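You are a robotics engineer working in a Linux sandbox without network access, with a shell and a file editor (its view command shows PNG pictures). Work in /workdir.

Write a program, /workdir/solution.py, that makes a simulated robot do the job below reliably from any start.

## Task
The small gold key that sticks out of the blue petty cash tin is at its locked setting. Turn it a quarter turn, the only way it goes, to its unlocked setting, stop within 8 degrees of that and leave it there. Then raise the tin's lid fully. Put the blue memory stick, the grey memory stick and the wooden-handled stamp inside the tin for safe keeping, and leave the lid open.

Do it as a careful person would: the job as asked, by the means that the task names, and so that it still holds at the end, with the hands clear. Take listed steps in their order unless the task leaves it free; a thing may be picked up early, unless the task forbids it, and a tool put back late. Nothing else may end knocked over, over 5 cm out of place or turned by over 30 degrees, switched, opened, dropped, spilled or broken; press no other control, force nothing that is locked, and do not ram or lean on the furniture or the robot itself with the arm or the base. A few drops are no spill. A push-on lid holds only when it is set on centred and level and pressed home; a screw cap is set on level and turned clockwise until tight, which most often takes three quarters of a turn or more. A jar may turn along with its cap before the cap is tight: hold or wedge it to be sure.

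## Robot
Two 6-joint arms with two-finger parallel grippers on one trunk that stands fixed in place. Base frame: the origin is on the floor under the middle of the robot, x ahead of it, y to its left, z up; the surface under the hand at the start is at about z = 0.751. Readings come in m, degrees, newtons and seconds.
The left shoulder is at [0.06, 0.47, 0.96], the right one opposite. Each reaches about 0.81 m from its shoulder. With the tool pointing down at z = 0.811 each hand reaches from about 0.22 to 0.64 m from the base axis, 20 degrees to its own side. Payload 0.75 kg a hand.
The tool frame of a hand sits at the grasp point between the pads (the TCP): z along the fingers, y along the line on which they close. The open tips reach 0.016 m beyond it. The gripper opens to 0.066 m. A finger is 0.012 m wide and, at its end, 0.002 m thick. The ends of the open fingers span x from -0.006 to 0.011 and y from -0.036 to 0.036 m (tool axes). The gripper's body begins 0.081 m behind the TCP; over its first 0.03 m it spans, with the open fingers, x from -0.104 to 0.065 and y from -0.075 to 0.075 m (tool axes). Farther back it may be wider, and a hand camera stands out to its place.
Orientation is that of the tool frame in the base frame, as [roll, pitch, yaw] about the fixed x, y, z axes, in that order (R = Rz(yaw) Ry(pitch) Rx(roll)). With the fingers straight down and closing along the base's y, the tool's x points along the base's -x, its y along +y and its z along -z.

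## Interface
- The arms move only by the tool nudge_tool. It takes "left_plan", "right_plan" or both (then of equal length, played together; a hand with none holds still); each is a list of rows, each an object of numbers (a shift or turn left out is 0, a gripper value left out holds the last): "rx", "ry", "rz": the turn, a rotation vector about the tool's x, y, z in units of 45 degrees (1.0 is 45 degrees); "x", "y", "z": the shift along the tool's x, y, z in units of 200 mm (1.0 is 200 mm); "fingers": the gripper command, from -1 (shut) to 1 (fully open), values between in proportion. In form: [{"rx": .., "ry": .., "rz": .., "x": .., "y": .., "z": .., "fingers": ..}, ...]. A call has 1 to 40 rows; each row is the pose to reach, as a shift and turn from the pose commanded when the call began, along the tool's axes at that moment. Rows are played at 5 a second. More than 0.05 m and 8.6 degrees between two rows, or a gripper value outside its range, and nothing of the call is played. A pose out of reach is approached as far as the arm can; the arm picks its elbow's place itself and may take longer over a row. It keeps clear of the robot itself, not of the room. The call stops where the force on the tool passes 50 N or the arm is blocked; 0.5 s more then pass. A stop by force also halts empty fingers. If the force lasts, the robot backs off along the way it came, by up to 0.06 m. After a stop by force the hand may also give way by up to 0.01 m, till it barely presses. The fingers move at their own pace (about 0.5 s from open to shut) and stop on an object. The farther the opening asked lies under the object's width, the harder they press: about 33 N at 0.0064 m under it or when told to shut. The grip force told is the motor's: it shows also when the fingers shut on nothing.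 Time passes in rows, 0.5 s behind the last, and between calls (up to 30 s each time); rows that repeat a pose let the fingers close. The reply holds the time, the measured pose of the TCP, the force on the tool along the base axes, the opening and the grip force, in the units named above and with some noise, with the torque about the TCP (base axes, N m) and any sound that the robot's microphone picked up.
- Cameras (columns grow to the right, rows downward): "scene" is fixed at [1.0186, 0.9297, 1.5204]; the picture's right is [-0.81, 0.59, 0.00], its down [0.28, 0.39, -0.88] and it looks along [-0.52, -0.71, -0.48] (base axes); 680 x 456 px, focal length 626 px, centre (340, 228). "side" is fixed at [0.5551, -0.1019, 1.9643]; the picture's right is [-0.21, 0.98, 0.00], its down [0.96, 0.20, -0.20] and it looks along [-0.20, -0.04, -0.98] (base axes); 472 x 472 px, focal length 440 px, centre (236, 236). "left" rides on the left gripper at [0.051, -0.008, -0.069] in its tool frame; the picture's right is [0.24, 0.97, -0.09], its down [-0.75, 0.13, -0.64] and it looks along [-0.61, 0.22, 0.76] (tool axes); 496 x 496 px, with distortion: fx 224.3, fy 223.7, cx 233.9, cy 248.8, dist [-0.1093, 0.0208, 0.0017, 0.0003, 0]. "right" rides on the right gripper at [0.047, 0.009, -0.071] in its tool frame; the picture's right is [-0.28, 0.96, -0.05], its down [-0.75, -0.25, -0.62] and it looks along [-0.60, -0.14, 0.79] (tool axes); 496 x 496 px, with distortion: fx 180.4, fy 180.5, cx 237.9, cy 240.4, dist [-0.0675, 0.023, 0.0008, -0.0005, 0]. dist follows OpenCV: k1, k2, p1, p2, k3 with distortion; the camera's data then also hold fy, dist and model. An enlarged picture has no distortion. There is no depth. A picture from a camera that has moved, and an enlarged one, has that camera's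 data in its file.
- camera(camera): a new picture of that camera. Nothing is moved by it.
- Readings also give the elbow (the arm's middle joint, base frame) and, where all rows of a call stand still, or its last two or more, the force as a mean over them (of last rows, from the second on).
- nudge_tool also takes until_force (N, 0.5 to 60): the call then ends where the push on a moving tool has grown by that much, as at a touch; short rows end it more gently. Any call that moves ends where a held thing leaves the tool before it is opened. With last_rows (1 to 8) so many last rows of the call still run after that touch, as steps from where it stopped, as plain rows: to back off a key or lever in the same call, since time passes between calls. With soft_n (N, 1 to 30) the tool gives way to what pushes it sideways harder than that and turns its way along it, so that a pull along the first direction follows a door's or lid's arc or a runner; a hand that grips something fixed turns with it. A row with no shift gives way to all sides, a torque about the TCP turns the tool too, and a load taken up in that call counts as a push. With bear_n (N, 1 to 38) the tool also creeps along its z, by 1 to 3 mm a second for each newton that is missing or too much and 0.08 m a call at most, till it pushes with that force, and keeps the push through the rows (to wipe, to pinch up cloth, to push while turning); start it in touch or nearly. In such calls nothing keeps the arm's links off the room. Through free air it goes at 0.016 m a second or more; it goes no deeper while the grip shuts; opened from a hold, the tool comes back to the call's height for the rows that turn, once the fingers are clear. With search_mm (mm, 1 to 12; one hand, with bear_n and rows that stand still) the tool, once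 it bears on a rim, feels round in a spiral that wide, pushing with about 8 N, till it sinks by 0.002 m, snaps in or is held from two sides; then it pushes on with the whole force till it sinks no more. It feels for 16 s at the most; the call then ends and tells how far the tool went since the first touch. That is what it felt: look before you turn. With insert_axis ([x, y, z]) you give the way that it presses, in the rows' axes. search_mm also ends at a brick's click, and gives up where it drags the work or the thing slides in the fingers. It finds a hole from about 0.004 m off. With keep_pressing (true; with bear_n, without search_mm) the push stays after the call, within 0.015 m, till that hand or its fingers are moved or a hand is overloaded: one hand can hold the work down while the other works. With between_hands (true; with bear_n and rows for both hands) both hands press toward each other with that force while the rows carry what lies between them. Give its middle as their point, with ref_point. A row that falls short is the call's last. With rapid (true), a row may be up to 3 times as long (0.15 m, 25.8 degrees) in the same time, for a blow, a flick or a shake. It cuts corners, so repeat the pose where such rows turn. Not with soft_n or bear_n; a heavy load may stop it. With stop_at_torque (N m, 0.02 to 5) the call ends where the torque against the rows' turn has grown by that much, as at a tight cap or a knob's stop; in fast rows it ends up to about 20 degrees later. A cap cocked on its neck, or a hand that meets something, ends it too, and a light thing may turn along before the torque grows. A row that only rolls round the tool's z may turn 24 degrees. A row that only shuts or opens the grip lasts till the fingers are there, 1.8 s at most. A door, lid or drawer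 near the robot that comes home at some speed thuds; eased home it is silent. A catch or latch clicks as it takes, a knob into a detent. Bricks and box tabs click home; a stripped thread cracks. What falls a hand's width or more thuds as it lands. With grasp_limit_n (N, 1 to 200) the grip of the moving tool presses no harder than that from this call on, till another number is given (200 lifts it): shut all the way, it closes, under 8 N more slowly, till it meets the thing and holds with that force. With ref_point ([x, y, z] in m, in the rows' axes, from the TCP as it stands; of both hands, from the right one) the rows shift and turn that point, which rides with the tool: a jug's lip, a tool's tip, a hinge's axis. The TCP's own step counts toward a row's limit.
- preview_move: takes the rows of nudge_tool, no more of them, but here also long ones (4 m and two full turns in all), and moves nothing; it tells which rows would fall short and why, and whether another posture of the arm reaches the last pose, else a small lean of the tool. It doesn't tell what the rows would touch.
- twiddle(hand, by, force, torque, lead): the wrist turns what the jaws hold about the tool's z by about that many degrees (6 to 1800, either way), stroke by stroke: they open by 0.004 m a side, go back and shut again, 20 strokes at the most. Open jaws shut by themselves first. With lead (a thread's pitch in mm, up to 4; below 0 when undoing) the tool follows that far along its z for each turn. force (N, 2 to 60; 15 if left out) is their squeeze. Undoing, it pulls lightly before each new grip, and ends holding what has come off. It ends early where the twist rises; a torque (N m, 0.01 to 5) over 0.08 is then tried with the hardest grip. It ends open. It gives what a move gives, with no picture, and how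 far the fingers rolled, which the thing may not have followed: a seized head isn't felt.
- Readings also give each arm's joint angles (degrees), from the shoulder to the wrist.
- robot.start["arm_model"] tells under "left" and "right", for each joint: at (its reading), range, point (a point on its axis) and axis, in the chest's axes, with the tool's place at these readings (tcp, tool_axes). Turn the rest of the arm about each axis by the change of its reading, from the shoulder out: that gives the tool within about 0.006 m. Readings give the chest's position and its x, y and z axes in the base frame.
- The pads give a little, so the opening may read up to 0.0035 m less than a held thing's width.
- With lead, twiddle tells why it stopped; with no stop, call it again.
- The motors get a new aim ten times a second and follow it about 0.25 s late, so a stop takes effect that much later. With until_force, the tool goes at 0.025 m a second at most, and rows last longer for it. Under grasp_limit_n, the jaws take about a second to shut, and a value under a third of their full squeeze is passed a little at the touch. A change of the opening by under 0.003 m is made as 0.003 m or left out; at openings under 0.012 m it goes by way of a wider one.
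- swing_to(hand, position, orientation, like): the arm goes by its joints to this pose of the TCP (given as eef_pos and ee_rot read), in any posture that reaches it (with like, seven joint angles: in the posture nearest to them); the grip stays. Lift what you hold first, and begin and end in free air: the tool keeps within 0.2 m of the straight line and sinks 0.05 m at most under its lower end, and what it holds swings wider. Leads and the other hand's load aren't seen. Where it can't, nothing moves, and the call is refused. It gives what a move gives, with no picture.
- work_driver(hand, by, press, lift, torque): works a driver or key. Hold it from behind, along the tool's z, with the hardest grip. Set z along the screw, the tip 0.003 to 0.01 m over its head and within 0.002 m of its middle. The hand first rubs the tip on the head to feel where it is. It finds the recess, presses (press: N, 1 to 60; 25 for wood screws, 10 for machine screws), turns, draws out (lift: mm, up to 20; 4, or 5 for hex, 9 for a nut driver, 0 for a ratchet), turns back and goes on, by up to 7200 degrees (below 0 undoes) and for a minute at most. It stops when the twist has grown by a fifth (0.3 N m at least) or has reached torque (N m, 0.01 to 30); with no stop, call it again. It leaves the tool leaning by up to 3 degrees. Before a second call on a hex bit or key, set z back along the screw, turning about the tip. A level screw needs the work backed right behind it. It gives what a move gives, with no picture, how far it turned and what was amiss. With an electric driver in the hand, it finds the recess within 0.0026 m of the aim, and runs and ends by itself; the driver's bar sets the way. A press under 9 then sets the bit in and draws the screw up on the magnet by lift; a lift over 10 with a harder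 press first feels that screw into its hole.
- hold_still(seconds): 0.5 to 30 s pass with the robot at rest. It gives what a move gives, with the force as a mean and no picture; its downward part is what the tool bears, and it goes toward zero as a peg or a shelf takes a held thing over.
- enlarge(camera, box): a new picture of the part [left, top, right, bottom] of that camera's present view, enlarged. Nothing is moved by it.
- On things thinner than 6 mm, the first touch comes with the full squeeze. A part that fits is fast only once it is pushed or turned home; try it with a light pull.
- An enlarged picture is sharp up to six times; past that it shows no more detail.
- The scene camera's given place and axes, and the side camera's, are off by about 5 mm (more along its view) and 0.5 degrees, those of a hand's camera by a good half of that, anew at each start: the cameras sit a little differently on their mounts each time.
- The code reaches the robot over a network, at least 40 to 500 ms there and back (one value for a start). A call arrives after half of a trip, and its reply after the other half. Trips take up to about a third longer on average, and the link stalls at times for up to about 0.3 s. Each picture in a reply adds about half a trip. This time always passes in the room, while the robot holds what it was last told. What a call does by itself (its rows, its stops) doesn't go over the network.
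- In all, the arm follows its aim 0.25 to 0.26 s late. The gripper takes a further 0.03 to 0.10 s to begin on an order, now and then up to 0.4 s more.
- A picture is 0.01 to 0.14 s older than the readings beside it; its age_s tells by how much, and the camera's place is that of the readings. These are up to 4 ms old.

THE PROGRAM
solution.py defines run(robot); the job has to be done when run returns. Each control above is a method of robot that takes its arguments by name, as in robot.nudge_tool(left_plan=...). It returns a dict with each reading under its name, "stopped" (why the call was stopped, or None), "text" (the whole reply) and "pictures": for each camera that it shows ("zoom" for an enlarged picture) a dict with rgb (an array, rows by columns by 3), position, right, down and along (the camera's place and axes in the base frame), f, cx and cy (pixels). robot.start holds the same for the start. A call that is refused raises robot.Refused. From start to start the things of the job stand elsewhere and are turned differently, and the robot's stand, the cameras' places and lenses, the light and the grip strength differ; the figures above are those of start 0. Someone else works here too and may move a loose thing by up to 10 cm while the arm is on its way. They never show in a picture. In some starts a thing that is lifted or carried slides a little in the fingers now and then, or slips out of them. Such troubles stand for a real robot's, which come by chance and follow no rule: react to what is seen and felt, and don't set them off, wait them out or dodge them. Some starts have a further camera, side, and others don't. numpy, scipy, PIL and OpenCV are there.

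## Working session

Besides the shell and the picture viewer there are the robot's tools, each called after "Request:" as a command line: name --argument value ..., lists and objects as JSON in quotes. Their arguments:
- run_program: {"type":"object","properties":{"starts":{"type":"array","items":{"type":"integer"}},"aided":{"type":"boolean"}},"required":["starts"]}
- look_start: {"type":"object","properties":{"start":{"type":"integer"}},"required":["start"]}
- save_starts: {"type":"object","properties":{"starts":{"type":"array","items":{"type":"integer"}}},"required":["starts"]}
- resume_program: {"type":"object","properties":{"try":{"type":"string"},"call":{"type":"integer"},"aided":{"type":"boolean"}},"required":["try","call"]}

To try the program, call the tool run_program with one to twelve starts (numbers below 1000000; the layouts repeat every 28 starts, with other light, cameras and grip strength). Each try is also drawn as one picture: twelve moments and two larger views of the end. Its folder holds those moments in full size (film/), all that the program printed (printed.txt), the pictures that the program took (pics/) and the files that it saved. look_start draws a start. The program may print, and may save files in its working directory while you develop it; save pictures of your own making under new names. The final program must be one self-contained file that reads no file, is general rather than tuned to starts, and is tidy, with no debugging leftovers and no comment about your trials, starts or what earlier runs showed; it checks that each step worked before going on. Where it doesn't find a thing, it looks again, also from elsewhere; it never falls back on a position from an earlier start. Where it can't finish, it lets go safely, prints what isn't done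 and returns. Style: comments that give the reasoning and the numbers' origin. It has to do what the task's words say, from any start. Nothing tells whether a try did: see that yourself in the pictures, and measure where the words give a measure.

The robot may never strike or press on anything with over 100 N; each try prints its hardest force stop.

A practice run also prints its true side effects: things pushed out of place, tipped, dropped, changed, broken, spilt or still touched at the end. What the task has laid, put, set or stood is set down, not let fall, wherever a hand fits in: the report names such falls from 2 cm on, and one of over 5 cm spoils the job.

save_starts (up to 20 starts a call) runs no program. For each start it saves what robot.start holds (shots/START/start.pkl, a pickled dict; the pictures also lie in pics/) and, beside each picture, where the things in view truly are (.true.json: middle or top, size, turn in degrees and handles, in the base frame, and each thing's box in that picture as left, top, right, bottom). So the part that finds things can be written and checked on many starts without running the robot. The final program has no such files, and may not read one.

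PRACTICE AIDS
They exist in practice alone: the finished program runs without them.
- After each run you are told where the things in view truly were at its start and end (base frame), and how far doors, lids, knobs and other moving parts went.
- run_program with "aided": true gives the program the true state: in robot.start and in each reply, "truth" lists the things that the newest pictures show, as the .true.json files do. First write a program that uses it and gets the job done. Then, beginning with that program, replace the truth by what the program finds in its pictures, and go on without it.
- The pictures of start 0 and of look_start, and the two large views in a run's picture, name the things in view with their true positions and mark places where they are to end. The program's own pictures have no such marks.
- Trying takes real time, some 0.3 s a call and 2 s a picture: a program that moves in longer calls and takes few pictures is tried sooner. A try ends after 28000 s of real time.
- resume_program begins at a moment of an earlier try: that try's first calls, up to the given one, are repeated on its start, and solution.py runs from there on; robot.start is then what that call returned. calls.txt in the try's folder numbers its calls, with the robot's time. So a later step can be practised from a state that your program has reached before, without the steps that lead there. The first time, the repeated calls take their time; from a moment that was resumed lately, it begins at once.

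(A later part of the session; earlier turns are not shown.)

```bash
cd /workdir && cat src/30_arm.py src/40_tin.py
```

```text
# ---------------------------------------------------------------- the arm

OPEN = 0.066   # the gripper's full opening
TIP = 0.016    # how far the fingertips reach beyond the TCP
PAD_X = 0.003  # the middle of the pads lies this far along the tool's x


def finger_corners(width, side, length):
    """The end of a finger, a wedge, in tool axes; side is -1 or 1."""
    return np.array([[PAD_X + s * (0.005 + 0.255 * d),
                      side * (width / 2 + 0.0535 * d + outer * (0.0017 + 0.242 * d)), TIP - d]
                     for d in (0, length) for s in (-1, 1) for outer in (0, 1)])


def hand_points(width):
    """Points, at most 12 mm apart, all over the hand with its fingers so far open (tool axes)."""
    points = [[PAD_X + s * (0.005 + 0.255 * d), side * (width / 2 + 0.002 + 0.3 * d + 3 * d * d), TIP - d]
              for d in np.linspace(0, 0.06, 7) for s in (-1, -0.3, 0.3, 1) for side in (-1, 1)]
    for low, high in (([-0.02, -0.075, -0.092], [0.022, 0.075, -0.066]),   # the fingers' rail
                      ([0.03, -0.02, -0.09], [0.068, 0.02, -0.066]),       # the hand camera
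                      ([-0.104, -0.022, -0.135], [-0.05, 0.022, -0.088]),  # the block opposite it
                      ([-0.03, -0.03, -0.22], [0.03, 0.03, -0.1])):        # motor and wrist
        grid = np.array(list(itertools.product(*[np.linspace(a, b, int((b - a) / 0.012) + 2)
                                                 for a, b in zip(low, high)])))
        points += list(grid[box_distance(grid, np.array(low), np.array(high)) > -1e-6])
    return np.array(points)


class Linkage:
    """The kinematics of one arm: waist, shoulder, elbow and a wrist whose three axes meet."""

    # The joints' axes with all of them at zero, where forearm and hand point straight up.
    AXES = np.array([-UP, Y, Y, -UP, Y, -UP])

    def __init__(self, start, side):
        model = start["arm_model"][side]
        self.low, self.high = np.delete(model["range"], 2, 0).T  # the third reading never moves
        shoulder, elbow, wrist = np.array(model["point"])[[1, 3, 5]]
        self.lengths = np.linalg.norm([elbow - shoulder, wrist - elbow, model["tcp"] - wrist], axis=1)
        self.shoulder = shoulder + start["chest position"]
        # The upper arm is cranked, so the arm is straight where the elbow reads this angle.
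        bend = np.degrees(np.arccos(unit(elbow - shoulder) @ unit(wrist - elbow)))
        self.crank = model["at"][3] - bend

    def chain(self, q):
        """The tool's pose, and a point and the direction of each joint's axis."""
        upper, fore, hand = self.lengths
        links = [0 * UP, rot(Y, self.crank) @ UP * upper, UP * fore, 0 * UP, 0 * UP, UP * hand]
        R, points, axes = np.eye(3), [self.shoulder], []
        for axis, angle, link in zip(self.AXES, q, links):
            axes.append(R @ axis)
            R = R @ turn(axis * angle)
            points.append(points[-1] + R @ link)
        return Pose(points[-1], R), np.array(points[:-1]), np.array(axes)

    def pose(self, q):
        return self.chain(q)[0]

    def solve(self, poses):
        """The joint angles along a path, elbow up; out of reach, those of the arm stretched that way."""
        upper, fore, hand = self.lengths
        R = np.array([pose.R for pose in poses])
        wrist = np.array([pose.p for pose in poses]) - hand * R[:, :, 2] - self.shoulder
        far = np.linalg.norm(wrist, axis=1)
        waist = np.arctan2(wrist[:, 1], wrist[:, 0])
        bend = np.arccos(np.clip((far ** 2 - upper ** 2 - fore ** 2) / (2 * upper * fore), -1, 1))
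        lean = np.arccos(wrist[:, 2] / far) - np.arctan2(fore * np.sin(bend), upper + fore * np.cos(bend))
        M = Rotation.from_euler("ZY", np.c_[waist, lean + bend]).inv().as_matrix() @ R
        q = np.c_[-waist, lean, bend, -np.arctan2(M[:, 1, 2], M[:, 0, 2]),
                  np.arccos(np.clip(M[:, 2, 2], -1, 1)), -np.arctan2(M[:, 2, 1], -M[:, 2, 0])]
        return np.degrees(np.unwrap(q, axis=0)) + [0, -self.crank, self.crank, 0, 0, 0]

    def room(self, path):
        """The fewest degrees left on a path to a joint's limit, or to a straight elbow or wrist."""
        return min((path - self.low).min(), (self.high - path).min(),
                   (path[:, 2].min() - self.crank - 9) / 3, (path[:, 4].min() - 12) / 2)

    def raised(self, pose, by):
        """A pose shifted, and drawn toward the shoulder if that would take it out of reach."""
        upper, fore, hand = self.lengths
        wrist = pose([0, 0, -hand]) - self.shoulder
        most = max(np.linalg.norm(wrist), 0.96 * (upper + fore))
        wrist += by
        excess = np.linalg.norm(wrist[:2]) - np.sqrt(max(most ** 2 - wrist[2] ** 2, 0.04))
        return pose.shifted(by - unit(wrist * [1, 1, 0]) * max(excess, 0))

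    def weight(self, q):
        """The torque of the arm's own weight on each joint, in N m."""
        pose, points, axes = self.chain(q)
        loads = [(8.3, points[2], 2), (5.9, points[4], 3), (8.8, pose([0, 0, -0.1]), 6)]
        return sum(newtons * np.sum(np.cross(at - points, UP) * axes, axis=1) * (np.arange(6) < joints)
                   for newtons, at, joints in loads)


class Arm(Linkage):
    """Moves one arm to true poses, allowing for sag, friction and misread joint angles."""

    # Measured on each joint: it gives by SAG degrees per N m of weight, and friction holds it
    # short of its aim by DRAG degrees plus LOADED_DRAG per N m.
    SAG = np.array([0, 0.155, 0.10, 0.46, 0.6, 0])
    DRAG = np.array([0.17, 0.64, 0.45, 0.2, 0.3, 0.2])
    LOADED_DRAG = np.array([0, 0.055, 0, 0.04, 0, 0])

    def __init__(self, robot, side):
        super().__init__(robot.start, side)
        self.robot, self.side = robot, side
        self.misread = np.zeros(6)  # true joint angles less those read; learnt from the pictures
        self.read(robot.start)
        self.at_start = self.reading
        self.aim = None  # the pose last commanded, from which the rows of a call count

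    def read(self, reply):
        def value(name):
            return reply[f"{self.side}_{name}"]
        self.reading = Pose(value("eef_pos"),
                            Rotation.from_euler("xyz", value("ee_rot"), degrees=True).as_matrix())
        self.read_q = self.solve([self.reading])[0]
        self.width = value("grip_width")
        self.twist = self.reading.R[:, 2] @ value("torque")  # friction alone shows as up to 0.1 N m
        return reply

    @property
    def q(self):
        return self.read_q + self.misread

    @property
    def now(self):
        return self.pose(self.q)

    def room(self, path):
        """The limits hold both for the true angles and for those read."""
        return min(super().room(path), super().room(path - self.misread))

    def command_for(self, q, way):
        """The pose to command so that the joints, turning the given ways, get to q."""
        weight = self.weight(q)
        return self.pose(q - self.misread + self.SAG * weight
                         + (self.DRAG + self.LOADED_DRAG * np.abs(weight)) * way)

    def take_aim(self):
        """Command the present pose outright, for when the last aim isn't known."""
        self.aim = self.command_for(self.q, 0)
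        with warnings.catch_warnings():
            warnings.simplefilter("ignore")  # a level tool is in gimbal lock, which does no harm
            angles = Rotation.from_matrix(self.aim.R).as_euler("xyz", degrees=True)
        try:
            self.read(self.robot.swing_to(hand=self.side, position=self.aim.p.tolist(),
                                          orientation=angles.tolist()))
        except self.robot.Refused:
            self.aim = self.reading

    def send(self, rows, aim, **how):
        stopped = self.read(self.robot.nudge_tool(**{self.side + "_plan": rows}, **how))["stopped"]
        self.aim = None if stopped else aim
        if stopped:
            raise Stopped(stopped)

    def play(self, path, width=None, rapid=False):
        """Go through these joint angles, one a row."""
        if self.aim is None:
            self.take_aim()
        aims, last = [self.aim], self.q
        for q in path:
            before, aim = aims[-1], self.command_for(q, np.clip((q - last) / 0.08, -1, 1))
            shift, angle = before.gap(aim)
            # A row may go 0.05 m and 8.6 degrees, a rapid one three times as far.
            parts = int(max(shift / 0.045, angle / 8.5) / (3 if rapid else 1)) + 1
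            aims += [before.toward(aim, (k + 1) / parts) for k in range(parts)]
            last = q
        for first in range(1, len(aims), 40):
            rows = []
            for aim in aims[first:first + 40]:
                step = self.aim.inverse() * aim
                numbers = np.r_[step.p / 0.2, rotvec(step.R) / 45].tolist()
                rows.append(dict(zip(("x", "y", "z", "rx", "ry", "rz"), numbers)))
                if width is not None:
                    rows[-1]["fingers"] = 2 * width / OPEN - 1
            self.send(rows, aim, rapid=rapid)
        if self.now.gap(self.pose(last))[0] > 0.025:  # friction alone leaves it half as far off
            self.aim = None
            raise Stopped("something is in the arm's way")

    def move(self, *goals, speed=0.12, width=None):
        """Go in straight lines through the goals, at so many m/s (and 250 degrees to the metre)."""
        poses = [self.now]
        for goal in goals:
            start = poses[-1]
            shift, angle = start.gap(goal)
            rows = int(max(shift, angle / 250) / speed * 5) + 1
            poses += [start.toward(goal, (k + 1) / rows) for k in range(rows)]
        path = self.solve(poses)
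        if self.room(path) < min(-2.5, self.room(path[:1])):
            raise Failure("a pose is out of the arm's reach")
        self.play(path[1:], width)

    def settle(self, goal, within=0.0012):
        """Work the hand up to a pose against the joints' friction."""
        for _ in range(3):
            shift, angle = self.now.gap(goal)
            if shift < within and angle < 1.5:
                break
            self.move(goal)

    def grip(self, width, force=200):
        self.send([{"fingers": 2 * width / OPEN - 1}], self.aim, grasp_limit_n=force)


# ---------------------------------------------------------------- the tin
# Its axes: the origin in the middle of its foot, x along the hinge, y toward the key, z up.

def tin_shell(*levels):
    """Corners of a stack of rounded rectangles, each given as (height, inset from the rim)."""
    arc = np.radians([0, 30, 60, 90])
    return np.array([[sx * (0.1175 - inset + 0.0075 * np.cos(a)), sy * (0.0765 - inset + 0.0075 * np.sin(a)), z]
                     for z, inset in levels for sx in (-1, 1) for sy in (-1, 1) for a in arc])


HALF_LENGTH, HALF_DEPTH, RIM = 0.125, 0.084, 0.0535
HINGE = np.array([0, -0.0865, 0.054])
LOCK = np.array([0, 0.084, 0.033])
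CIRCLE = np.array([[np.cos(a), np.sin(a)] for a in np.radians(np.arange(0, 360, 20))])
BODY, LID, KEY = 0, 1, 2
BLUE_PARTS = [(BODY, tin_shell((0, 0.0077), (0.004, 0.0057), (RIM, 0))),
              (LID, tin_shell((RIM, 0), (0.075, 0.0025), (0.077, 0.004), (0.081, 0.0125))),
              (LID, box_corners([-0.033, 0.083, 0.0565], [0.033, 0.0915, 0.0635]))]
METAL_PARTS = [(BODY, LOCK + [[0.0085 * c, y, 0.0085 * s] for c, s in CIRCLE for y in (-0.002, 0.002)]),
               (KEY, LOCK + [[x, 0.0175 + 0.011 * c, 0.011 * s] for c, s in CIRCLE for x in (-0.001, 0.001)])]


class Belief:
    """A Kalman filter over the tin's pose and the errors of the arm and the cameras.

    The joint readings put a level hand up to 3 cm from where it is. The tin is a large target
    of known shape, so every picture of it also calibrates the arm.
    """

    JOINTS, TIN, YAW, SIZE, LID_ANGLE, KEY_ANGLE = slice(0, 6), slice(6, 10), 9, 10, 11, 12
    CAMERA = {"hand": slice(13, 19), "scene": slice(19, 25), "side": slice(25, 31)}
    SPREAD = np.r_[1.5, 1, 1, 2.5, 1.5, 1.5, [0.03] * 3, 6, 0.01, 0.1, 0.1,
                   [0.003] * 3, [0.3] * 3, ([0.006] * 3 + [0.5] * 3) * 2]

    def __init__(self):
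        self.x = np.zeros(len(self.SPREAD))
        self.cov = np.diag(self.SPREAD ** 2)

    def copy(self):
        twin = Belief()
        twin.x, twin.cov = self.x.copy(), self.cov.copy()
        return twin

    def loosen(self, part, by):
        """Note that a part of the state may have changed by about so much."""
        extra = np.zeros(len(self.x))
        extra[part] = by
        self.cov = self.cov + np.diag(extra ** 2)

    def spread(self, part):
        return np.sqrt(np.diag(self.cov)[part])

    def forget_arm(self):
        for i in np.r_[self.JOINTS, self.CAMERA["hand"]]:
            self.x[i] = self.cov[i] = self.cov[:, i] = 0
            self.cov[i, i] = self.SPREAD[i] ** 2

    def forget_tin(self, place):
        """Begin anew with the tin at about (x, y, z, yaw)."""
        self.x[self.TIN] = place
        self.loosen(self.TIN, self.SPREAD[self.TIN])

    @property
    def tin(self):
        return level_pose(self.x[6:9], self.x[9])

    def placed(self, points, part=BODY, x=None):
        """Points of a part of the tin, given as with lid shut and key upright, in the base frame."""
        x = self.x if x is None else x
        points, part = np.asarray(points, float), np.asarray(part)[..., None]
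        on_lid = HINGE + (points - HINGE) @ turn([x[self.LID_ANGLE], 0, 0]).T
        on_key = LOCK + (points - LOCK) @ turn([0, x[self.KEY_ANGLE], 0]).T
        points = np.where(part == LID, on_lid, np.where(part == KEY, on_key, points))
        return level_pose(x[6:9], x[9])(points * (1 + x[self.SIZE]))

    def set_camera(self, view, x=None):
        """Give the view its camera's true pose."""
        x = self.x if x is None else x
        error = x[self.CAMERA[view.kind]]
        view.pose = Pose(view.mount.p + error[:3], turn(error[3:]) @ view.mount.R)
        if view.kind == "hand":
            view.tool = view.arm.pose(view.read_q + x[self.JOINTS])
            view.pose = view.tool * view.pose
        return view

    def refine(self, x, misfit, tolerance):
        """The state and covariance that best fit both this belief and a misfit (in pixels)."""
        prior = np.linalg.inv(self.cov / np.outer(self.SPREAD, self.SPREAD))
        for _ in range(2):
            base, J = misfit(x), jacobian(misfit, x, self.SPREAD * 0.01) * self.SPREAD
            step = np.zeros(len(x))
            for _ in range(5):
                # Neighbouring edge points share their errors, so all together count as 25.
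                weight = min(1, 25 / len(base)) / (tolerance ** 2 + (base + J @ step) ** 2)
                normal = prior + J.T @ (J * weight[:, None])
                step = -np.linalg.solve(normal, prior @ ((x - self.x) / self.SPREAD) + J.T @ (weight * base))
            x = x + step * self.SPREAD
        return x, np.linalg.inv(normal) * np.outer(self.SPREAD, self.SPREAD)

    def match(self, view, find_edges, reach):
        """Fit a model to the edges in a view, coarse to fine.

        Gives the belief that follows, and the share of the model's edge that was found.
        """
        fitted = self.copy()
        for reach in [*np.geomspace(max(reach, 4), 4, 6), 3]:
            points, normals, found, sought = find_edges(self.set_camera(view, fitted.x), fitted, reach)
            if len(found) < 20:
                return self, 0.0

            def misfit(x):
                return np.sum((self.set_camera(view, x).project(points(x)) - found) * normals, axis=1)
            fitted.x, fitted.cov = self.refine(fitted.x, misfit, reach / 8)
        return fitted, np.sum(np.abs(misfit(fitted.x)) < 1.2) / sought


def tin_edges(view, belief, reach):
    """Look across the tin's expected outlines for where the blue ends, and for the lid's seam."""
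    def solids(parts):
        return [view.cover(belief.placed(corners, part)) for part, corners in parts]
    blue, metal = solids(BLUE_PARTS), solids(METAL_PARTS)
    seen = np.any(blue, axis=0) & (view.blue > 0.12)
    level = np.median(view.blue[seen]) if seen.any() else 0.3
    excess = cv2.GaussianBlur(view.rgb[..., 2] - view.rgb[..., :2].max(2), (0, 0), 0.8)
    steps = np.arange(-int(reach) - 4, int(reach) + 4.1, 0.5)
    eye = belief.tin.local(view.pose.p)
    rows, sought = [], 0

    def seek(part, points, normals, seam=False):
        nonlocal sought
        pixels = view.project(belief.placed(points, part))
        lines = pixels[:, None] + normals[:, None] * steps[:, None]
        hue, shown = sample(view.blue, lines) / level, view.shows(lines)
        usable = shown[:, :-16] & shown[:, 16:]
        if seam:
            light = sample(view.rgb[..., 2], lines)
            score = 1 - light[:, 8:-8] / (np.minimum(light[:, :-16], light[:, 16:]) + 1)
            usable &= (hue[:, :-16] > 0.5) & (hue[:, 16:] > 0.5)
        else:
            along = sample(excess, lines)
            score = (along[:, 6:-10] - along[:, 10:-6]) / (np.abs(along[:, 2:-14]) + 15)
            usable &= (hue[:, 2:-14] > 0.5) & (hue[:, 14:-2] < 0.35)
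        offset, good = best_on_lines(score * usable, steps[8:-8], 0.2)
        sought += view.shows(pixels, 4).sum()
        rows.append(np.c_[points, np.full(len(points), part), normals, pixels + normals * offset[:, None]][good])

    def covered(masks, pixels):
        return np.any([sample(mask.view(np.uint8), pixels) > 0 for mask in masks], axis=0)

    for i, (part, corners) in enumerate(BLUE_PARTS + METAL_PARTS):
        points, normals = outline(view, lambda p: belief.placed(p, part), corners, 4 if i < 3 else 2)
        beside = view.project(belief.placed(points, part)) + 2 * normals
        if i < len(blue):
            free = ~covered(blue[:i] + blue[i + 1:] + metal, beside)
            free &= (points[:, 2] > 0.005) | (eye[2] > 0.005)  # from below, its stand hides the foot
            seek(part, points[free], normals[free])
        elif eye[1] > HALF_DEPTH:
            free = covered(blue, beside) & ~covered(metal, beside)
            seek(part, points[free], -normals[free])
    if belief.x[belief.LID_ANGLE] < 0.5:
        run = np.linspace(0.04, 0.115, 20)  # the lip hides the middle of the seam
        for axis, half in ((0, HALF_LENGTH), (1, HALF_DEPTH)):
            if abs(eye[axis]) > half + 0.3 * abs(eye[2] - RIM) and (axis == 0 or eye[1] > 0):
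                points = np.tile([0, 0, RIM], (40, 1))
                points[:, axis] = np.sign(eye[axis]) * (half - 0.0005)
                points[:, 1 - axis] = np.r_[-run[::-1], run] if axis else np.linspace(-0.07, 0.07, 40)
                ends = view.project(belief.placed(points[[0, -1]]))
                seek(BODY, points, np.tile(unit(ends[1] - ends[0]) @ [[0, -1], [1, 0]], (40, 1)), seam=True)
    rows = np.vstack(rows)
    return (lambda x: belief.placed(rows[:, :3], rows[:, 3], x)), rows[:, 4:6], rows[:, 6:], max(sought, 1)


def finger_edges(view, belief, reach):
    """Look across the expected outlines of the open fingertips for where the dark ends."""
    light = cv2.GaussianBlur(view.rgb.max(2), (0, 0), 0.8)
    steps = np.arange(-int(reach) - 2, int(reach) + 2.1, 0.5)
    both = [outline(view, view.tool, finger_corners(OPEN, side, 0.035), 3) for side in (-1, 1)]
    points, normals = map(np.vstack, zip(*both))
    real = points[:, 2] > TIP - 0.03  # where the model is cut off there is no edge
    points, normals = points[real], normals[real]
    pixels = view.project(view.tool(points))
    along = sample(light, pixels[:, None] + normals[:, None] * steps[:, None])
    offset, good = best_on_lines((along[:, 6:-2] - along[:, 2:-6]) / (along[:, :-8] + 40), steps[4:-4], 0.15)
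    found = pixels + normals * offset[:, None]
    return (lambda x: view.tool(points[good])), normals[good], found[good], len(points)


def tin_guesses(view, height=None):
    """Rough places (x, y, z, yaw) of the shut tin: those whose outline best covers a blue patch."""
    shape = np.vstack([corners for _, corners in BLUE_PARTS[:2]])
    middle = np.array([0, 0, 0.04])
    guesses = []
    for blob in blobs(grow(grow(view.blue > 0.17, 2), -3), 300)[:3]:
        blob = ndimage.binary_fill_holes(grow(blob, 1))
        ray = view.ray(pixels_of(blob).mean(0))
        for yaw in range(0, 180, 12):
            depth = 0.8 if height is None else (height + middle[2] - view.pose.p[2]) / min(ray[2], -0.05)
            for _ in range(3 if height is None else 1):
                place = view.pose.p + ray * depth - middle
                mask = view.cover(level_pose(place, yaw)(shape)) & ~view.hidden
                depth *= np.sqrt((mask.sum() + 1) / blob.sum())
            if 0.6 < place[2] < 1.15 and 0 < place[0] < 1.1 and abs(place[1]) < 1.2:  # on the desk
                guesses.append(((mask & blob).sum() / (mask | blob).sum() * blob.sum() ** 0.2, [*place, yaw]))
    return [np.array(place) for _, place in sorted(guesses, reverse=True)[:5]]


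def lock_missing(view, belief):
    """Whether a view shows plain blue where lock and key are believed to be."""
    blue, metal = (belief.set_camera(view).cover(*[belief.placed(corners, part) for part, corners in parts])
                   for parts in (BLUE_PARTS, METAL_PARTS))
    metal &= grow(blue, -1) & ~view.hidden
    facing = belief.tin.local(view.pose.p)[1] > HALF_DEPTH
    return facing and metal.sum() > 10 and np.median(view.blue[metal]) > 0.7 * np.median(view.blue[blue])


def best_angle(view, belief, which, angles):
    """The angle of the lid or the key at which the tin's blue best covers the blue in a view."""
    def agreement(angle):
        x = belief.x.copy()
        x[which] = angle
        blue, metal = (view.cover(*[belief.placed(corners, part, x) for part, corners in parts])
                       for parts in (BLUE_PARTS, METAL_PARTS))
        return np.sum(np.sign(view.blue - 0.13)[blue & ~metal & ~view.hidden])
    return max(angles, key=agreement)


def hide_fingers(view):
    """Mark the part of a hand camera's view that the fingers fill."""
    def finger(side):
        bulge = [[x, side * (view.opening / 2 + 0.022), -0.045] for x in (-0.02, 0.026)]
        return view.tool(np.vstack([finger_corners(view.opening, side, 0.08), bulge]))
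    view.hidden = grow(view.cover(finger(-1), finger(1)), 2)
```

```bash
cd /workdir && cat src/50_things.py
```

```text
# ---------------------------------------------------------------- the reams under the tin

REAMS = np.array([0.15, 0.106, 0.104])  # half their length, half their width, and the height of both


def find_reams(view, belief):
    """The pose of the top of the reams that lays most of their edges on edges in a view from the front."""
    light = cv2.GaussianBlur(view.light, (0, 0), 1)
    edge = cv2.GaussianBlur(np.minimum(np.hypot(*np.gradient(light)), 0.04), (0, 0), 1)
    unseen = view.hidden | view.cover(*[belief.placed(corners, part) for part, corners in BLUE_PARTS])
    edge[grow(unseen, 3)] = 0.012  # what is hidden speaks neither for a pose nor against it
    lines = [([-1, 1, z], [1, 1, z], 30) for z in (0, -0.5, -1)]
    lines += [([x, 1, 0], end, 10) for x in (-1, 1) for end in ([x, 1, -1], [x, 0, 0])]
    points = np.vstack([np.linspace(*line) for line in lines]) * REAMS
    shifts = np.array(list(itertools.product(np.arange(-0.06, 0.061, 0.002), np.arange(-0.06, 0.041, 0.002), [0])))
    best, most = None, 0
    for yaw in range(-20, 21):
        pixels = view.project(belief.tin(points @ rot(UP, yaw).T + shifts[:, None]))
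        scores = sample(edge, pixels).mean(1)
        if scores.max() > most:
            best, most = level_pose(shifts[scores.argmax()], yaw), scores.max()
    return belief.tin * best


# ---------------------------------------------------------------- the loose things

def ring(radius, z):
    return np.c_[CIRCLE[::2] * radius, np.full(len(CIRCLE) // 2, z)]


class Thing:
    """A thing to be put away. Its PARTS are convex solids in its own axes."""

    def __init__(self, name):
        self.name = name
        self.corners = np.unique(np.vstack([np.vstack(self.PARTS) * [middle, 1, 1] for middle in (0, 1)]
                                           + [self.PARTS[0] * [1, 1, 0]]), axis=0)
        self.low, self.high = self.corners.min(0), self.corners.max(0)
        self.pose = None      # where it was last seen or let go
        self.leads = []       # where earlier searches have put it
        self.handled = False  # whether the hand has had it
        self.dropped = False  # whether it has fallen to where it is
        self.tumbled = False  # whether it may lie on another face
        self.stowed = False   # whether it is in the tin

    def middle(self, pose=None):
        return (pose or self.pose)((self.low + self.high) / 2)

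    @property
    def level(self):
        """The height of what it rests on."""
        return self.pose(self.corners)[:, 2].min()

    def boxes(self):
        return [(self.pose, part.min(0), part.max(0)) for part in self.PARTS] if self.pose else []

    def accept(self, sightings, least=0.52):
        """Take the best of these sightings as its pose, if that scores enough. Tells whether it did."""
        score, pose = max(sightings, key=lambda sighting: sighting[0], default=(0, None))
        if score > least:
            self.pose = pose
        return score > least

    @staticmethod
    def polish(score, pose):
        """Shift and turn a pose on its level to where it scores best; gives score and pose."""
        def moved(x):
            return Pose(pose.p + [x[0] / 1000, x[1] / 1000, 0], rot(UP, 2 * x[2]) @ pose.R)
        best = minimize(lambda x: -score(moved(x)), np.zeros(3), method="Nelder-Mead",
                        options={"initial_simplex": 3 * np.eye(4, 3, -1), "xatol": 0.3, "fatol": 1})
        return -best.fun, moved(best.x)


class Stick(Thing):
    """A memory stick: plug, case and label. Its origin is under the label, its x toward the plug."""

    PARTS = [box_corners([0.021, -0.006, 0.002], [0.033, 0.006, 0.006]),
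             box_corners([-0.021, -0.0085, 0], [0.021, 0.0085, 0.008]),
             box_corners([-0.0155, -0.0055, 0.008], [0.0155, 0.0055, 0.008])]
    # What is drawn to match a picture: boxes as region, half length, half width, foot and top, in mm.
    # The plug mirrors the room and may be at either end, so both ends are left out, as are the letters.
    LEFT_OUT, GROUND, SHADOW, SIDES, CASE, LABEL = range(6)
    LABEL_DOWN = [(GROUND, 36, 20, 0, 8), (SHADOW, 23.5, 12.5, 0, 0), (SIDES, 19.5, 8, 0, 8),
                  (LEFT_OUT, 38, 7, 0, 7), (CASE, 19.5, 8, 8, 8)]
    LABEL_UP = LABEL_DOWN + [(LABEL, 14.3, 5.1, 8, 8), (LEFT_OUT, 12, 3.5, 8, 8)]
    SPARE = 0.016                  # how much wider than it the fingers open
    TILTS = (0, 12, -12, 24, 36)   # it may be set down on one end first

    def __init__(self, name, is_blue):
        super().__init__(name)
        self.is_blue = is_blue

    def grips(self):
        """Ways to hold it, as (cost, point, heading of the fingers' travel, width, sideways leans).

        A sideways lean lifts one fingertip, which must still get hold of the 8 mm thick case.
        Where there is no room to hold it across, it just fits between the fingers end to end.
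        """
        along = heading(self.pose.R[:, 0])
        return ([((off / 7) ** 2, self.pose([0.002, 0, 0.004]), along + side + off, 0.018, (0, 6, -6, 12, -12))
                 for side in (90, -90) for off in (0, 7, -7, 14, -14)]
                + [(12, self.middle(), along + side, 0.054, (0,)) for side in (0, 180)])

    def hold(self, pose):
        return pose.p

    def shift(self, before):
        """The move that takes a grasp planned for an earlier sighting to the latest one."""
        R = rot(UP, wrap(heading(self.pose.R[:, 0]) - heading(before.R[:, 0]), 180))
        return Pose(self.pose.p - R @ before.p, R)

    def guesses(self, view, centre, radius, possible):
        """Poses at which a top view of the level shows a framed label, or a plain bar of its size."""
        steps = np.arange(-radius, radius, 0.002)
        places = centre + np.stack(np.meshgrid(steps, steps, [0]), -1)[:, :, 0]
        pixels = view.project(places + UP * self.high[2])
        around = np.stack(np.meshgrid(*[np.arange(-16, 17) * 0.002] * 2), -1)
        label, case = ([0.016, 0.006], [0.021, 0.01]), ([0.023, 0.01], [0.031, 0.018])
        patterns = [(view.light, label)] + [(view.light, case), (-view.light, case), (view.cool, case)] * self.tumbled
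        for image, halves in patterns:
            top = sample(cv2.GaussianBlur(image, (0, 0), min(0.0007 * view.scale(centre), 3)), pixels)
            scores = []
            for yaw in range(0, 180, 10):
                masks = [np.all(np.abs(around @ rot(UP, yaw)[:2, :2]) < half, -1) for half in halves]
                bar, window = (mask / mask.sum() for mask in masks)
                mean = cv2.filter2D(top, -1, window)
                spread = np.sqrt(cv2.filter2D(top * top, -1, window) - mean ** 2 + 0.04 ** 2)
                scores.append((cv2.filter2D(top, -1, bar) - mean) / spread)
            best = np.max(scores, 0) * grow(view.shows(pixels), -4) * possible(places)
            peaks = np.argwhere((best == ndimage.maximum_filter(best, 5)) & (best > 0.4))
            for i, j in sorted(peaks, key=lambda at: -best[tuple(at)])[:8]:
                yield level_pose(places[i, j], 10 * np.argmax([score[i, j] for score in scores]))

    def sightings(self, view, centre, radius, possible):
        """Its likely poses on the level of a centre, within a radius of it, each with a score."""
        for guess in self.guesses(view, centre, radius, possible):
            near = view.closeup(guess.p, 0.055)
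            for drawing in [self.LABEL_UP] + [self.LABEL_DOWN] * self.tumbled:
                yield self.examine(near, guess, drawing)

    def examine(self, near, guess, drawing):
        """Fit a drawing to a close view. Gives a score, 0 if it shows something else, and the pose."""
        clear = ~near.hidden & ~grow(near.warm > 0.2, 2)  # of coins and the stamp
        light, cool = (image - shading(image, clear) for image in (near.light, near.cool))
        channels = np.array([light.ravel(), cool.ravel()])
        names = np.array([self.LEFT_OUT] + [box[0] for box in drawing])
        solids = [box_corners([-x, -y, foot], [x, y, top]) / 1000 for _, x, y, foot, top in drawing]

        def draw(pose):
            return names[near.paint(*map(pose, solids))]

        def explained(pose):
            """The share of the picture's variance that one colour for each region explains."""
            regions = (draw(pose) * clear).ravel()
            count, squares, *sums = (np.bincount(regions, weights, 6)[1:]
                                     for weights in (None, np.sum(channels ** 2, 0), *channels))
            plain = np.sum(np.sum(sums, 1) ** 2) / (count.sum() + 1e-6)
            return (np.sum(np.square(sums) / (count + 1e-6)) - plain) / (squares.sum() - plain + 1.5)

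        def plug_edges(pose):
            tip = near.cover(pose(box_corners([0.028, -0.007, 0.003], [0.035, 0.007, 0.006])))
            return np.sum(np.abs(light - cv2.GaussianBlur(light, (0, 0), 1.5))[tip & clear])

        score, pose = self.polish(explained, guess)
        pose = max(pose, pose * level_pose(0 * UP, 180), key=plug_edges)
        ground, case, label = (clear & (draw(pose) == name) for name in (self.GROUND, self.CASE, self.LABEL))
        self.dbg = None
        if score < 0.25 or min(ground.sum(), case.sum()) < 20:
            return 0, pose
        # The blue case reads 0.14 or more, the grey one up to 0.06, or 0.1 in the tin's blue light.
        is_blue = np.median(near.blue[case]) > 0.09 + 0.11 * np.median(near.blue[ground])
        brighter, bluer = (image[case].mean() - image[ground].mean() for image in (near.light, near.cool))
        seen = clear[draw(pose) > 0].mean()
        # A strip of something longer fits just as well farther along; a stick fits at most two thirds as well.
        along = max(explained(pose.shifted(pose.R[:, 0] * way)) for way in (-0.02, 0.02)) / score
        self.dbg = score, (light[label].mean() - light[case].mean() if label.any() else 0), np.median(near.blue[case]), light[ground].std(), len(drawing), np.median(near.blue[ground]), is_blue, along, seen, brighter, bluer, case.sum()
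        score -= min(light[ground].std(), 0.25) + 1.5 * max(along - 0.65, 0) + 0.5 * max(0.8 - seen, 0)
        if drawing is self.LABEL_UP:
            mark = light[label].mean() - light[case].mean() if label.sum() > 20 else 0
            fits = 0.17 < mark < (1.2 if is_blue else 0.65)
        elif is_blue:
            mark, fits = 3 * bluer, seen > 0.8
        else:  # the grey case is a little darker than a grey ground and, unlike coins, brighter than a blue one
            mark, fits = 0.05, seen > 0.8 and -0.5 < brighter + 2 * bluer < 0.2
        return (score + min(mark, 0.3)) * (fits and self.is_blue in (None, is_blue)), pose


class Stamp(Thing):
    """The stamp's wooden parts: block, neck and knob. Its origin is in the middle of its rubber face."""

    KNOB, KNOB_RADIUS = np.array([0, 0, 0.062]), 0.0155
    PARTS = [box_corners([-0.03, -0.014, 0.004], [0.03, 0.014, 0.017]),
             np.vstack([ring(0.007, 0.017), ring(0.007, 0.037)]),
             np.vstack([ring(0.007, 0.037)] + [ring(0.0155 * np.cos(a), 0.062 + 0.0155 * np.sin(a))
                                               for a in np.radians([-30, 0, 25, 50, 75])])]
    RESTS = [np.eye(3), rot(X, 90), rot(Y, 108)]  # upright, on its side, and on one end and the knob
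    SPARE, TILTS = 0.026, (0, 6)

    def hold(self, pose):
        return pose(self.KNOB)

    def shift(self, before):
        """The move that takes a grasp planned for an earlier sighting to the latest one."""
        return level_pose(self.pose(self.KNOB) - before(self.KNOB), 0)

    def grips(self):
        """Ways to hold it by the knob: from any side if it stands, across the handle if it lies."""
        handle = self.pose.R[:, 2]
        ways = (range(0, 360, 20) if handle[2] > 0.9 else
                [heading(handle) + side + off for side in (90, -90) for off in (0, 15, -15)])
        return [(0, self.pose(self.KNOB), way, 2 * self.KNOB_RADIUS, (0, 12, -12)) for way in ways]

    def sightings(self, view, centre, radius, possible):
        """Its likely poses on the level of a centre, within a radius of it, each with a score."""
        for blob in blobs(grow(view.warm > 0.24, -1) & ~view.hidden, 20)[:12]:
            place = view.on_level(pixels_of(blob).mean(0), centre[2] + 0.025)
            area = blob.sum() / view.scale(place) ** 2
            if np.abs(place - centre)[:2].max() > radius or not 0.0005 < area < 0.008:
                continue
            near = view.closeup(place, 0.07)
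            wood = np.clip((near.warm - 0.14) / 0.14, 0, 1) * ~near.hidden

            def overlap(pose):
                mask = near.cover(*map(pose, self.PARTS)) & ~near.hidden
                return wood[mask].sum() / (mask.sum() + wood[grow(mask, 8) & ~mask].sum() + 100)

            for rest in self.RESTS:
                # From very close, the blob's middle misleads, so the last sighting is tried too.
                same = self.pose and np.allclose(self.pose.R[2], rest[2]) and abs(self.level - centre[2]) < 0.006
                poses = [self.pose] if same else []
                for yaw in range(0, 360, 20):
                    pose = Pose(place, rot(UP, yaw) @ rest)
                    pose.p[2] += centre[2] - pose(self.corners)[:, 2].min()
                    pose.p[:2] -= pose.R[:2] @ self.KNOB / 2
                    drawn = pixels_of(near.cover(*map(pose, self.PARTS))).mean(0)
                    poses.append(pose.shifted(place - near.on_level(drawn, place[2])))
                score, pose = self.polish(overlap, max(poses, key=overlap))
                if rest is not self.RESTS[0] and not self.tumbled:
                    score -= 0.1
                if score > 0.68 and possible(self.middle(pose)):
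                    yield score, pose
```

```bash
cd /workdir && sed -n 1,390p src/60_job.py
```

```text
# ---------------------------------------------------------------- the job

FACING = frame(-Y, -UP)  # in the tin's axes: fingers toward its front, hand camera below them
FLOOR = 0.004            # the height of the tin's floor; the coins on it are 2 mm thick
LID_OPEN = 105           # where the lid meets its stop
HOOKED, FORKED, LEAD = 63, 75, 7  # angles on the lid's arc: see Job.lip_pose
LID_RESTS = [0, *range(75, LID_OPEN + 1, 3)]  # in between it falls shut
OVERVIEW = [-0.03, 0.22, 0.24], 70  # a place and pitch from which the hand camera sees all
KEY_RESTS = range(0, 101, 5)  # the lock's 90 degrees and the key's play in it
CRANKS = 0, 1, 1.4, 1.8, 2.2, 1.2, 1.6, 2, 2.4, 2.8, 2, 2.8  # how hard the key is cranked, try by try
KEY_SLACK = 27           # a key that hasn't moved the lock springs back to less than this
TOUCH = 44               # what a plan costs in which the hand just touches something


def priced(choices, scales):
    """Options for Job.choose: each number of a choice costs 1 where it equals its scale."""
    return [(np.sum(np.divide(choice, scales) ** 2), choice) for choice in choices]


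def turned(pose, axes, vector):
    """A pose turned by a rotation vector that is given in other axes, about their origin."""
    return axes * Pose(0 * UP, turn(vector)) * axes.inverse() * pose


def tips_at(point, R):
    """The tool pose with these axes that puts the middle of the fingertips at a point."""
    return Pose(point - R @ [PAD_X, 0, TIP], R)


class Job:
    def __init__(self, robot):
        self.robot = robot
        self.lenses = robot.start["pictures"]
        self.fixed = [name for name in ("scene", "side") if name in self.lenses]
        self.arms = [Arm(robot, side) for side in ("left", "right")]
        self.arm = self.looked_from = self.view = None
        self.belief = Belief()
        self.reams = None
        self.key_at_stop = False
        self.cranks = iter(CRANKS)
        self.desk_error = 0.0  # how much higher than believed the desk was felt to be
        self.stamp = Stamp("stamp")
        self.things = [Stick("blue memory stick", True), Stick("grey memory stick", False), self.stamp]
        self.held = None       # the thing in the hand, its pose in the tool's axes, and the grasp

    # ------------------------------------------------------------ looking at the tin

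    def picture(self, kind="hand", point=None, radius=None):
        """A sharp, undistorted view from a camera: all of it, or of what is around a point."""
        name = self.arm.side if kind == "hand" else kind
        lens = self.lenses[name]
        size = np.array(lens["rgb"].shape[1::-1])
        box = np.r_[0, 0, size]
        if point is not None:
            eye = Pose(lens["position"], np.column_stack([lens[k] for k in ("right", "down", "along")]))
            if kind == "hand":
                eye = self.arm.now * self.arm.at_start.inverse() * eye
            x, y, depth = eye.local(point)
            if depth > 0.01:
                half = size * np.clip(lens["f"] * radius / depth / size[1], 1 / 12, 0.5)
                middle = np.array([x, y]) * lens["f"] / depth + [lens["cx"], lens["cy"]]
                middle = np.clip(middle, half, size - half)
                box = np.r_[middle - half, middle + half]
        reply = self.robot.enlarge(camera=name, box=[int(round(edge)) for edge in box])
        view = self.belief.set_camera(View(reply["pictures"]["zoom"], kind, self.arm))
        if kind == "hand":
            hide_fingers(view)
        self.view = view
        return view

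    def believe(self, belief):
        self.belief = belief
        if self.arm:
            self.arm.misread = belief.x[belief.JOINTS].copy()

    def track(self, view):
        """Update the belief from a view of the tin. Tells whether the tin was as expected."""
        belief = self.belief
        if view.kind == "hand":
            # Play in the joints changes their misreading a little as they move.
            moved = np.abs(view.read_q - self.looked_from).max()
            belief.loosen(belief.JOINTS, min(0.1 + 0.01 * moved, 0.35))
            self.looked_from = view.read_q
        marks = [LOCK, [0, HALF_DEPTH, RIM]]
        J = jacobian(lambda x: belief.set_camera(view, x).pose.local(belief.placed(marks, [BODY, LID], x)),
                     belief.x, belief.SPREAD * 0.01)
        spread = np.sqrt(np.einsum("mik,kl,mil->m", J, belief.cov, J).max())
        spread *= view.f / np.linalg.norm(belief.placed(LOCK) - view.pose.p)
        fitted, share = belief.match(view, tin_edges, min(2.2 * spread + 6, 50))
        if share > 0.45:
            self.believe(fitted)
        self.belief.set_camera(view)
        return share > 0.45

    def search_tin(self, view, height=None):
        """Find the shut tin anywhere in a view, key toward the camera. Tells whether it is there."""
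        best, most = None, 0.45
        for guess in tin_guesses(view, height):
            if level_pose(guess[:3], guess[3]).local(view.pose.p)[1] < 0:
                guess[3] -= 180
            belief = self.belief.copy()
            belief.forget_tin(guess)
            belief, share = belief.match(view, tin_edges, 0.03 * view.scale(guess[:3]))
            if share > most:
                best, most = belief, share
            if share > 0.7:
                break
        if best:
            self.believe(best)
        self.belief.set_camera(view)
        return best is not None

    def find_tin(self):
        """Seek the tin with the fixed cameras, and failing that with each hand's, high over the desk."""
        for name in self.fixed:
            if self.search_tin(View(self.lenses[name], name)) or self.search_tin(self.picture(name)):
                view = self.picture(name, self.belief.placed([0, 0, 0.04]), 0.17)
                if self.track(view) or self.search_tin(view):
                    return view
        for arm, yaw in itertools.product(self.arms, (0, 45)):
            self.take(arm)
            waist = rot(UP, -np.sign(arm.shoulder[1]) * yaw)
            arm.move(Pose(arm.shoulder + waist @ [0.33, 0, 0.21], waist @ frame(-UP + 0.25 * X, -X)), speed=0.2)
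            view = self.picture()
            if self.search_tin(view):
                return view
        raise Failure("the tin wasn't found")

    def check_tin(self):
        """Look at the shut tin from the hand; if it has been moved, find it again."""
        view = self.picture()
        self.seat_camera(view)
        if not (self.track(view) or self.search_tin(view, self.belief.tin.p[2])):
            raise Failure("the tin is lost from sight")
        return view

    def measure(self, which, angles):
        """Look at which of these angles the lid or the key is, and where the tin has slid to."""
        view = self.picture()
        for slid in (0.003, 0.03):
            self.belief.x[which] = best_angle(view, self.belief, which, angles)
            self.belief.loosen(which, 3)
            self.belief.loosen(Belief.TIN, slid * np.array([1, 1, 0, 500]))
            if self.track(view):
                return self.belief.x[which]
        raise Failure("the tin isn't as it should be")

    def take(self, arm):
        """Work with this arm from now on, and find by its fingers how its camera sits."""
        if arm is self.arm:
            return
        if self.arm:
            self.arm.move(self.arm.at_start, speed=0.2)
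        self.arm, self.looked_from = arm, arm.read_q
        self.belief.forget_arm()
        self.believe(self.belief)
        view = self.picture()
        self.seat_camera(view)
        if self.belief.tin.p.any():
            self.track(view)

    def seat_camera(self, view):
        if self.belief.spread(Belief.CAMERA["hand"])[0] > 0.002 and view.opening > OPEN - 0.002:
            fitted, share = self.belief.match(view, finger_edges, 0.12 * view.f)
            if share > 0.7:
                self.believe(fitted)
            hide_fingers(self.belief.set_camera(view))

    def approach_tin(self):
        """Find the shut tin, take the arm that can best turn its key, and look from the key's side."""
        self.belief.x[Belief.LID_ANGLE] = 0
        wrong_side = lock_missing(self.find_tin(), self.belief)
        for _ in range(2):
            self.belief.x[Belief.YAW] += 180 * wrong_side
            self.take(min(self.arms, key=lambda arm: self.plan_key(arm)[1]))
            self.look_from(*OVERVIEW)
            wrong_side = lock_missing(self.check_tin(), self.belief)
            if not wrong_side:
                return
        raise Failure("the key wasn't found")

    def survey(self):
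        """Look at the tin, its lid, the reams and the loose things from above."""
        if self.reams is None:
            self.approach_tin()
        else:
            self.look_from(*OVERVIEW)
            try:
                self.measure(Belief.LID_ANGLE, LID_RESTS)
            except Failure:
                self.approach_tin()
        self.reams = find_reams(self.view, self.belief)
        for thing in self.things:
            if not thing.handled:
                self.spot(thing, self.view, self.belief.placed([0, 0.15, 0]), 0.33)

    # ------------------------------------------------------------ moving

    @property
    def desk(self):
        return self.belief.tin.p[2] - REAMS[2] + self.desk_error

    def ground_boxes(self, but=None):
        """The desk, the reams and the loose things, each as (pose, lower corner, upper corner)."""
        boxes = [(level_pose(UP * self.desk, 0), [-2, -2, -1], [2, 2, 0])]
        if self.reams:
            boxes.append((self.reams, -REAMS - 0.003, (REAMS + 0.003) * [1, 1, 0]))
        return boxes + [box for thing in self.things if thing is not but for box in thing.boxes()]

    def tin_boxes(self):
        """The tin's four sloping walls, the key with the lock's cam behind it, and the lid."""
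        tin, size = self.belief.tin, np.array([HALF_LENGTH, HALF_DEPTH, RIM]) + 0.002
        boxes = [(tin * level_pose(0 * UP, yaw), low, size) for yaw in (0, 180)
                 for low in ([HALF_LENGTH - 0.011, -HALF_DEPTH, 0], [-HALF_LENGTH, HALF_DEPTH - 0.011, 0])]
        lid = tin * Pose(HINGE, turn(X * self.belief.x[Belief.LID_ANGLE]))
        return boxes + [(tin, [-0.012, 0.084, 0.028], [0.012, 0.114, 0.038]),
                        (tin, [-0.01, 0.055, 0.024], [0.022, 0.084, 0.042]),
                        (lid, [-HALF_LENGTH, 0, -0.003], [HALF_LENGTH, 0.18, 0.035])]

    def choose(self, path, options, boxes, width, arm=None, load=()):
        """The option (cost, arguments) whose path is cheap, in easy reach and clear of the boxes.

        Gives its arguments and its whole cost. A joint at its limit adds 25, and a touch TOUCH.
        """
        arm, hand = arm or self.arm, hand_points(width)
        points = np.vstack([hand, *load])
        # All should keep 1 cm off, but for the fingertips; the forearm is 6 cm thick.
        margins = np.r_[np.minimum(0.2 * (TIP - hand[:, 2]), 0.01), [0.01] * len(load), [0.04] * 16]
        best, least = None, np.inf
        for cost, arguments in sorted(options, key=lambda option: option[0]):
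            if cost >= least:
                break
            poses = path(*arguments)
            angles = arm.solve(poses)
            cost += max(0, 5 - arm.room(angles)) ** 2
            crowding = 0
            for pose, q in zip(poses, angles):
                if cost + crowding >= least:
                    break
                body = np.vstack([pose(points), np.linspace(*arm.chain(q)[1][2:4], 16)])
                lack = max((margins - box_distance(place.local(body), low, high)).max() for place, low, high in boxes)
                crowding = max(crowding, TOUCH * (max(lack, 0) / 0.01) ** 2)
            if cost + crowding < least:
                best, least = arguments, cost + crowding
        return best, least

    def look_from(self, place, pitch):
        """Go to a reachable pose near a place (in the tin's axes), facing the tin and pitched down."""
        tin = self.belief.tin
        home = unit((self.arm.shoulder - tin(place)) * [1, 1, 0])

        def path(more, yaw, nearer):
            return [Pose(tin(place) + home * nearer, tin.R @ rot(UP, yaw) @ rot(X, pitch + more) @ FACING)]
        ways = itertools.product(range(-30, 31, 10), range(-40, 61, 10), (0, 0.03, 0.06, 0.1, 0.15))
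        way, _ = self.choose(path, priced(ways, [15, 20, 0.04]), self.tin_boxes(), OPEN)
        self.travel(*path(*way), OPEN)

    def lifted(self, pose):
        """A pose raised, if need be, till the fingers and their load pass 3 cm over the tin's rim."""
        points = [[PAD_X, side * OPEN / 2, TIP] for side in (-1, 1)]
        if self.held:
            points = np.vstack([points, self.held[1](self.held[0].corners)])
        return self.arm.raised(pose, UP * max(self.belief.tin.p[2] + RIM + 0.03 - pose(points)[:, 2].min(), 0))

    def travel(self, goal, width=None):
        """Go up, over with all joints turning evenly, and down to a pose."""
        ends = [self.arm.solve([self.lifted(pose)])[0] for pose in (self.arm.now, goal)]
        steps = int(np.abs(ends[1] - ends[0]).max() / 7) + 2
        self.arm.move(*[self.lifted(self.arm.pose(q)) for q in np.linspace(*ends, steps)], goal,
                      speed=0.16, width=width)

    # ------------------------------------------------------------ the key

    def key_pose(self, first, lean, angle, back=0.0):
        """The fingertips over nearly all of the key's bow, turned about the lock, or drawn back."""
        R = rot(UP, lean) @ rot(Y, max(angle, first)) @ FACING
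        return tips_at(self.belief.placed(LOCK + Y * (0.009 + back)), self.belief.tin.R @ R)

    def plan_key(self, arm):
        """The wrist's first angle and the hand's lean, both nought if the arm reaches, and the cost."""
        def path(first, lean):
            return [self.key_pose(first, lean, angle, 0.004) for angle in range(0, 121, 30)]
        return self.choose(path, priced(itertools.product(range(0, 25, 4), range(-16, 17)), [8, 1.5]),
                           self.ground_boxes(), 0.02, arm)

    def face_key(self):
        """Bring the half-open fingers up to the key. Gives the plan for turning it, and its angle."""
        self.look_from([0, 0.165, 0.1], 25)
        self.check_tin()
        plan, _ = self.plan_key(self.arm)
        pose = self.key_pose(*plan, min(self.belief.x[Belief.KEY_ANGLE], 97))
        self.arm.move(self.arm.raised(pose, self.belief.tin.R @ [0, 0.025, 0.01]), width=0.04)
        return plan, self.measure(Belief.KEY_ANGLE, KEY_RESTS)

    def take_key(self, plan, angle):
        pose = self.key_pose(*plan, angle)
        self.arm.move(pose, speed=0.1)
        self.arm.settle(pose)
        self.arm.grip(0)

    def leave_key(self, plan, back):
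        """Let go of the key, maybe draw back, and look. Gives the plan for going on, and its angle."""
        swung = abs(plan[1]) > 2  # a leaning hand swings the tin round to it
        self.arm.grip(0.04)
        if back or swung:
            self.arm.move(self.arm.raised(self.arm.now, self.belief.tin.R @ Y * 0.025), speed=0.06)
        if swung:
            self.belief.loosen(Belief.TIN, [0.015, 0.015, 0, 6])
            return self.face_key()
        angle = self.measure(Belief.KEY_ANGLE, KEY_RESTS)
        return self.plan_key(self.arm)[0], angle

    def free_lock(self, plan, crank):
        """Try to get the lock past its first 10 degrees, where it is stiff.

        The key winds up in its slot and passes on the most, 0.35 N m, at about 45 degrees; much
        farther on it would twist out. Tilted down in the slot and pushed aside, it also works as a
        crank. A crank of 1 presses down with some 7 N, which keeps the tin from sliding.
        """
        arm, slot = self.arm, self.belief.tin * level_pose(LOCK - 0.005 * Y, 0)
        # Pushing in by 2 mm keeps the key home. A hand that swings the tin pushes farther, so
        # that no corner of it comes out over the things on the desk.
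        push = max(0.002, HALF_LENGTH * np.radians(abs(plan[1]) - 1))

        def hand(angle, down=0.0, aside=0.0):
            tilt = [-10 * min(crank, 1) * down, 0, 8 * np.sqrt(crank) * aside]
            load = slot.R @ [-0.006 * aside, 0, -0.01 * down] * crank
            return turned(self.key_pose(*plan, angle, -push), slot, tilt).shifted(load)
        stroke = [hand(0, 0.7), hand(14, 1, 0.3), hand(38, 1, 0.8), hand(62, 1, 1), hand(42, 0.5, 0.5), hand(38)]
        if crank and self.choose(lambda: stroke, [(0, ())], self.ground_boxes(), 0)[1] > 1.5 * TOUCH:
            return plan, 0
        self.take_key(plan, 0)
        arm.play(arm.solve(stroke), rapid=True)
        stuck = arm.twist > 0.08
        if stuck:  # unwind the key, or it may stay wedged
            arm.play(arm.solve([hand(20), hand(0)]), rapid=True)
        plan, angle = self.leave_key(plan, back=False)
        return plan, angle if stuck else max(angle, KEY_SLACK)

    def turn_to_stop(self, plan, angle):
        """Turn the key well up against the lock's stop, and back to where no twist is left in it.

        The lock trails the hand by 12 degrees, and 20 more wind the key up to 0.3 N m. If they
        don't, the key has slipped round in its slot, and it goes all the way back.
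        """
        hand = partial(self.key_pose, *plan, back=-0.002)
        self.take_key(plan, min(angle, 98))
        self.arm.move(*[hand(to) for to in (*range(int(angle), 122, 7), 122, 122, 122)], speed=0.16)
        self.key_at_stop = self.arm.twist > 0.17
        self.arm.move(*[hand(to) for to in range(114, 97 if self.key_at_stop else 0, -8)], speed=0.17)
        return self.leave_key(plan, back=True)

    @property
    def unlocked(self):
        """A picture gives the key's angle only within some 12 degrees, so the stop has to set it."""
        return self.key_at_stop and self.belief.x[Belief.KEY_ANGLE] > 90 - 12

    def turn_key(self):
        plan, angle = self.face_key()
        while not self.unlocked:
            crank = next(self.cranks, None)
            if crank is None:
                raise Hopeless("the key won't turn")
            if angle < KEY_SLACK:
                plan, angle = self.free_lock(plan, crank)
            if angle >= KEY_SLACK:
                plan, angle = self.turn_to_stop(plan, angle)

    # ------------------------------------------------------------ the lid

    def lip_pose(self, yaws, angle, back=0.0):
        """The hand with its fingertips at an angle on the arc of the lid's lip, or drawn back.

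        Up to HOOKED the shut tips sit in the corner under the lip; once the lid leans on them only
        lightly, they slide 25 mm aside, and the hand slants the same way, clear of the lock's keeper.
        From FORKED on the fingers lie flat along both sides of the lid's wall, LEAD beyond its edge.
        """
        pitch = np.interp(angle, [HOOKED, FORKED, 180], [0, FORKED - LEAD - 88, 180 - LEAD - 88])
        R = rot(X, pitch) @ rot(UP, np.interp(angle, [20, HOOKED], yaws)) @ rot(Y, 90) @ FACING
        aside = np.interp(angle, [45, HOOKED], [0, -0.025 * np.sign(yaws[1])])
        radius = np.interp(angle, [33, 45], [0.171, 0.173])
        pose = tips_at(self.belief.placed(HINGE + rot(X, angle) @ [aside, radius, 0.0005]), self.belief.tin.R @ R)
        return pose.shifted(-pose.R[:, 2] * back)

    def plan_lid(self):
        """The hand's pose as a function of the angle on the lid's arc, whose very end may be out of reach."""
        def path(short, *yaws):
            angles = np.linspace(0, LID_OPEN + LEAD - short, 14)
            return [self.lip_pose(yaws, 0, 0.035)] + [self.lip_pose(yaws, angle) for angle in angles]
        ways = itertools.product(range(0, 13, 3), range(-16, 33, 8), (-30, -20, -10, *range(10, 51, 5)))
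```

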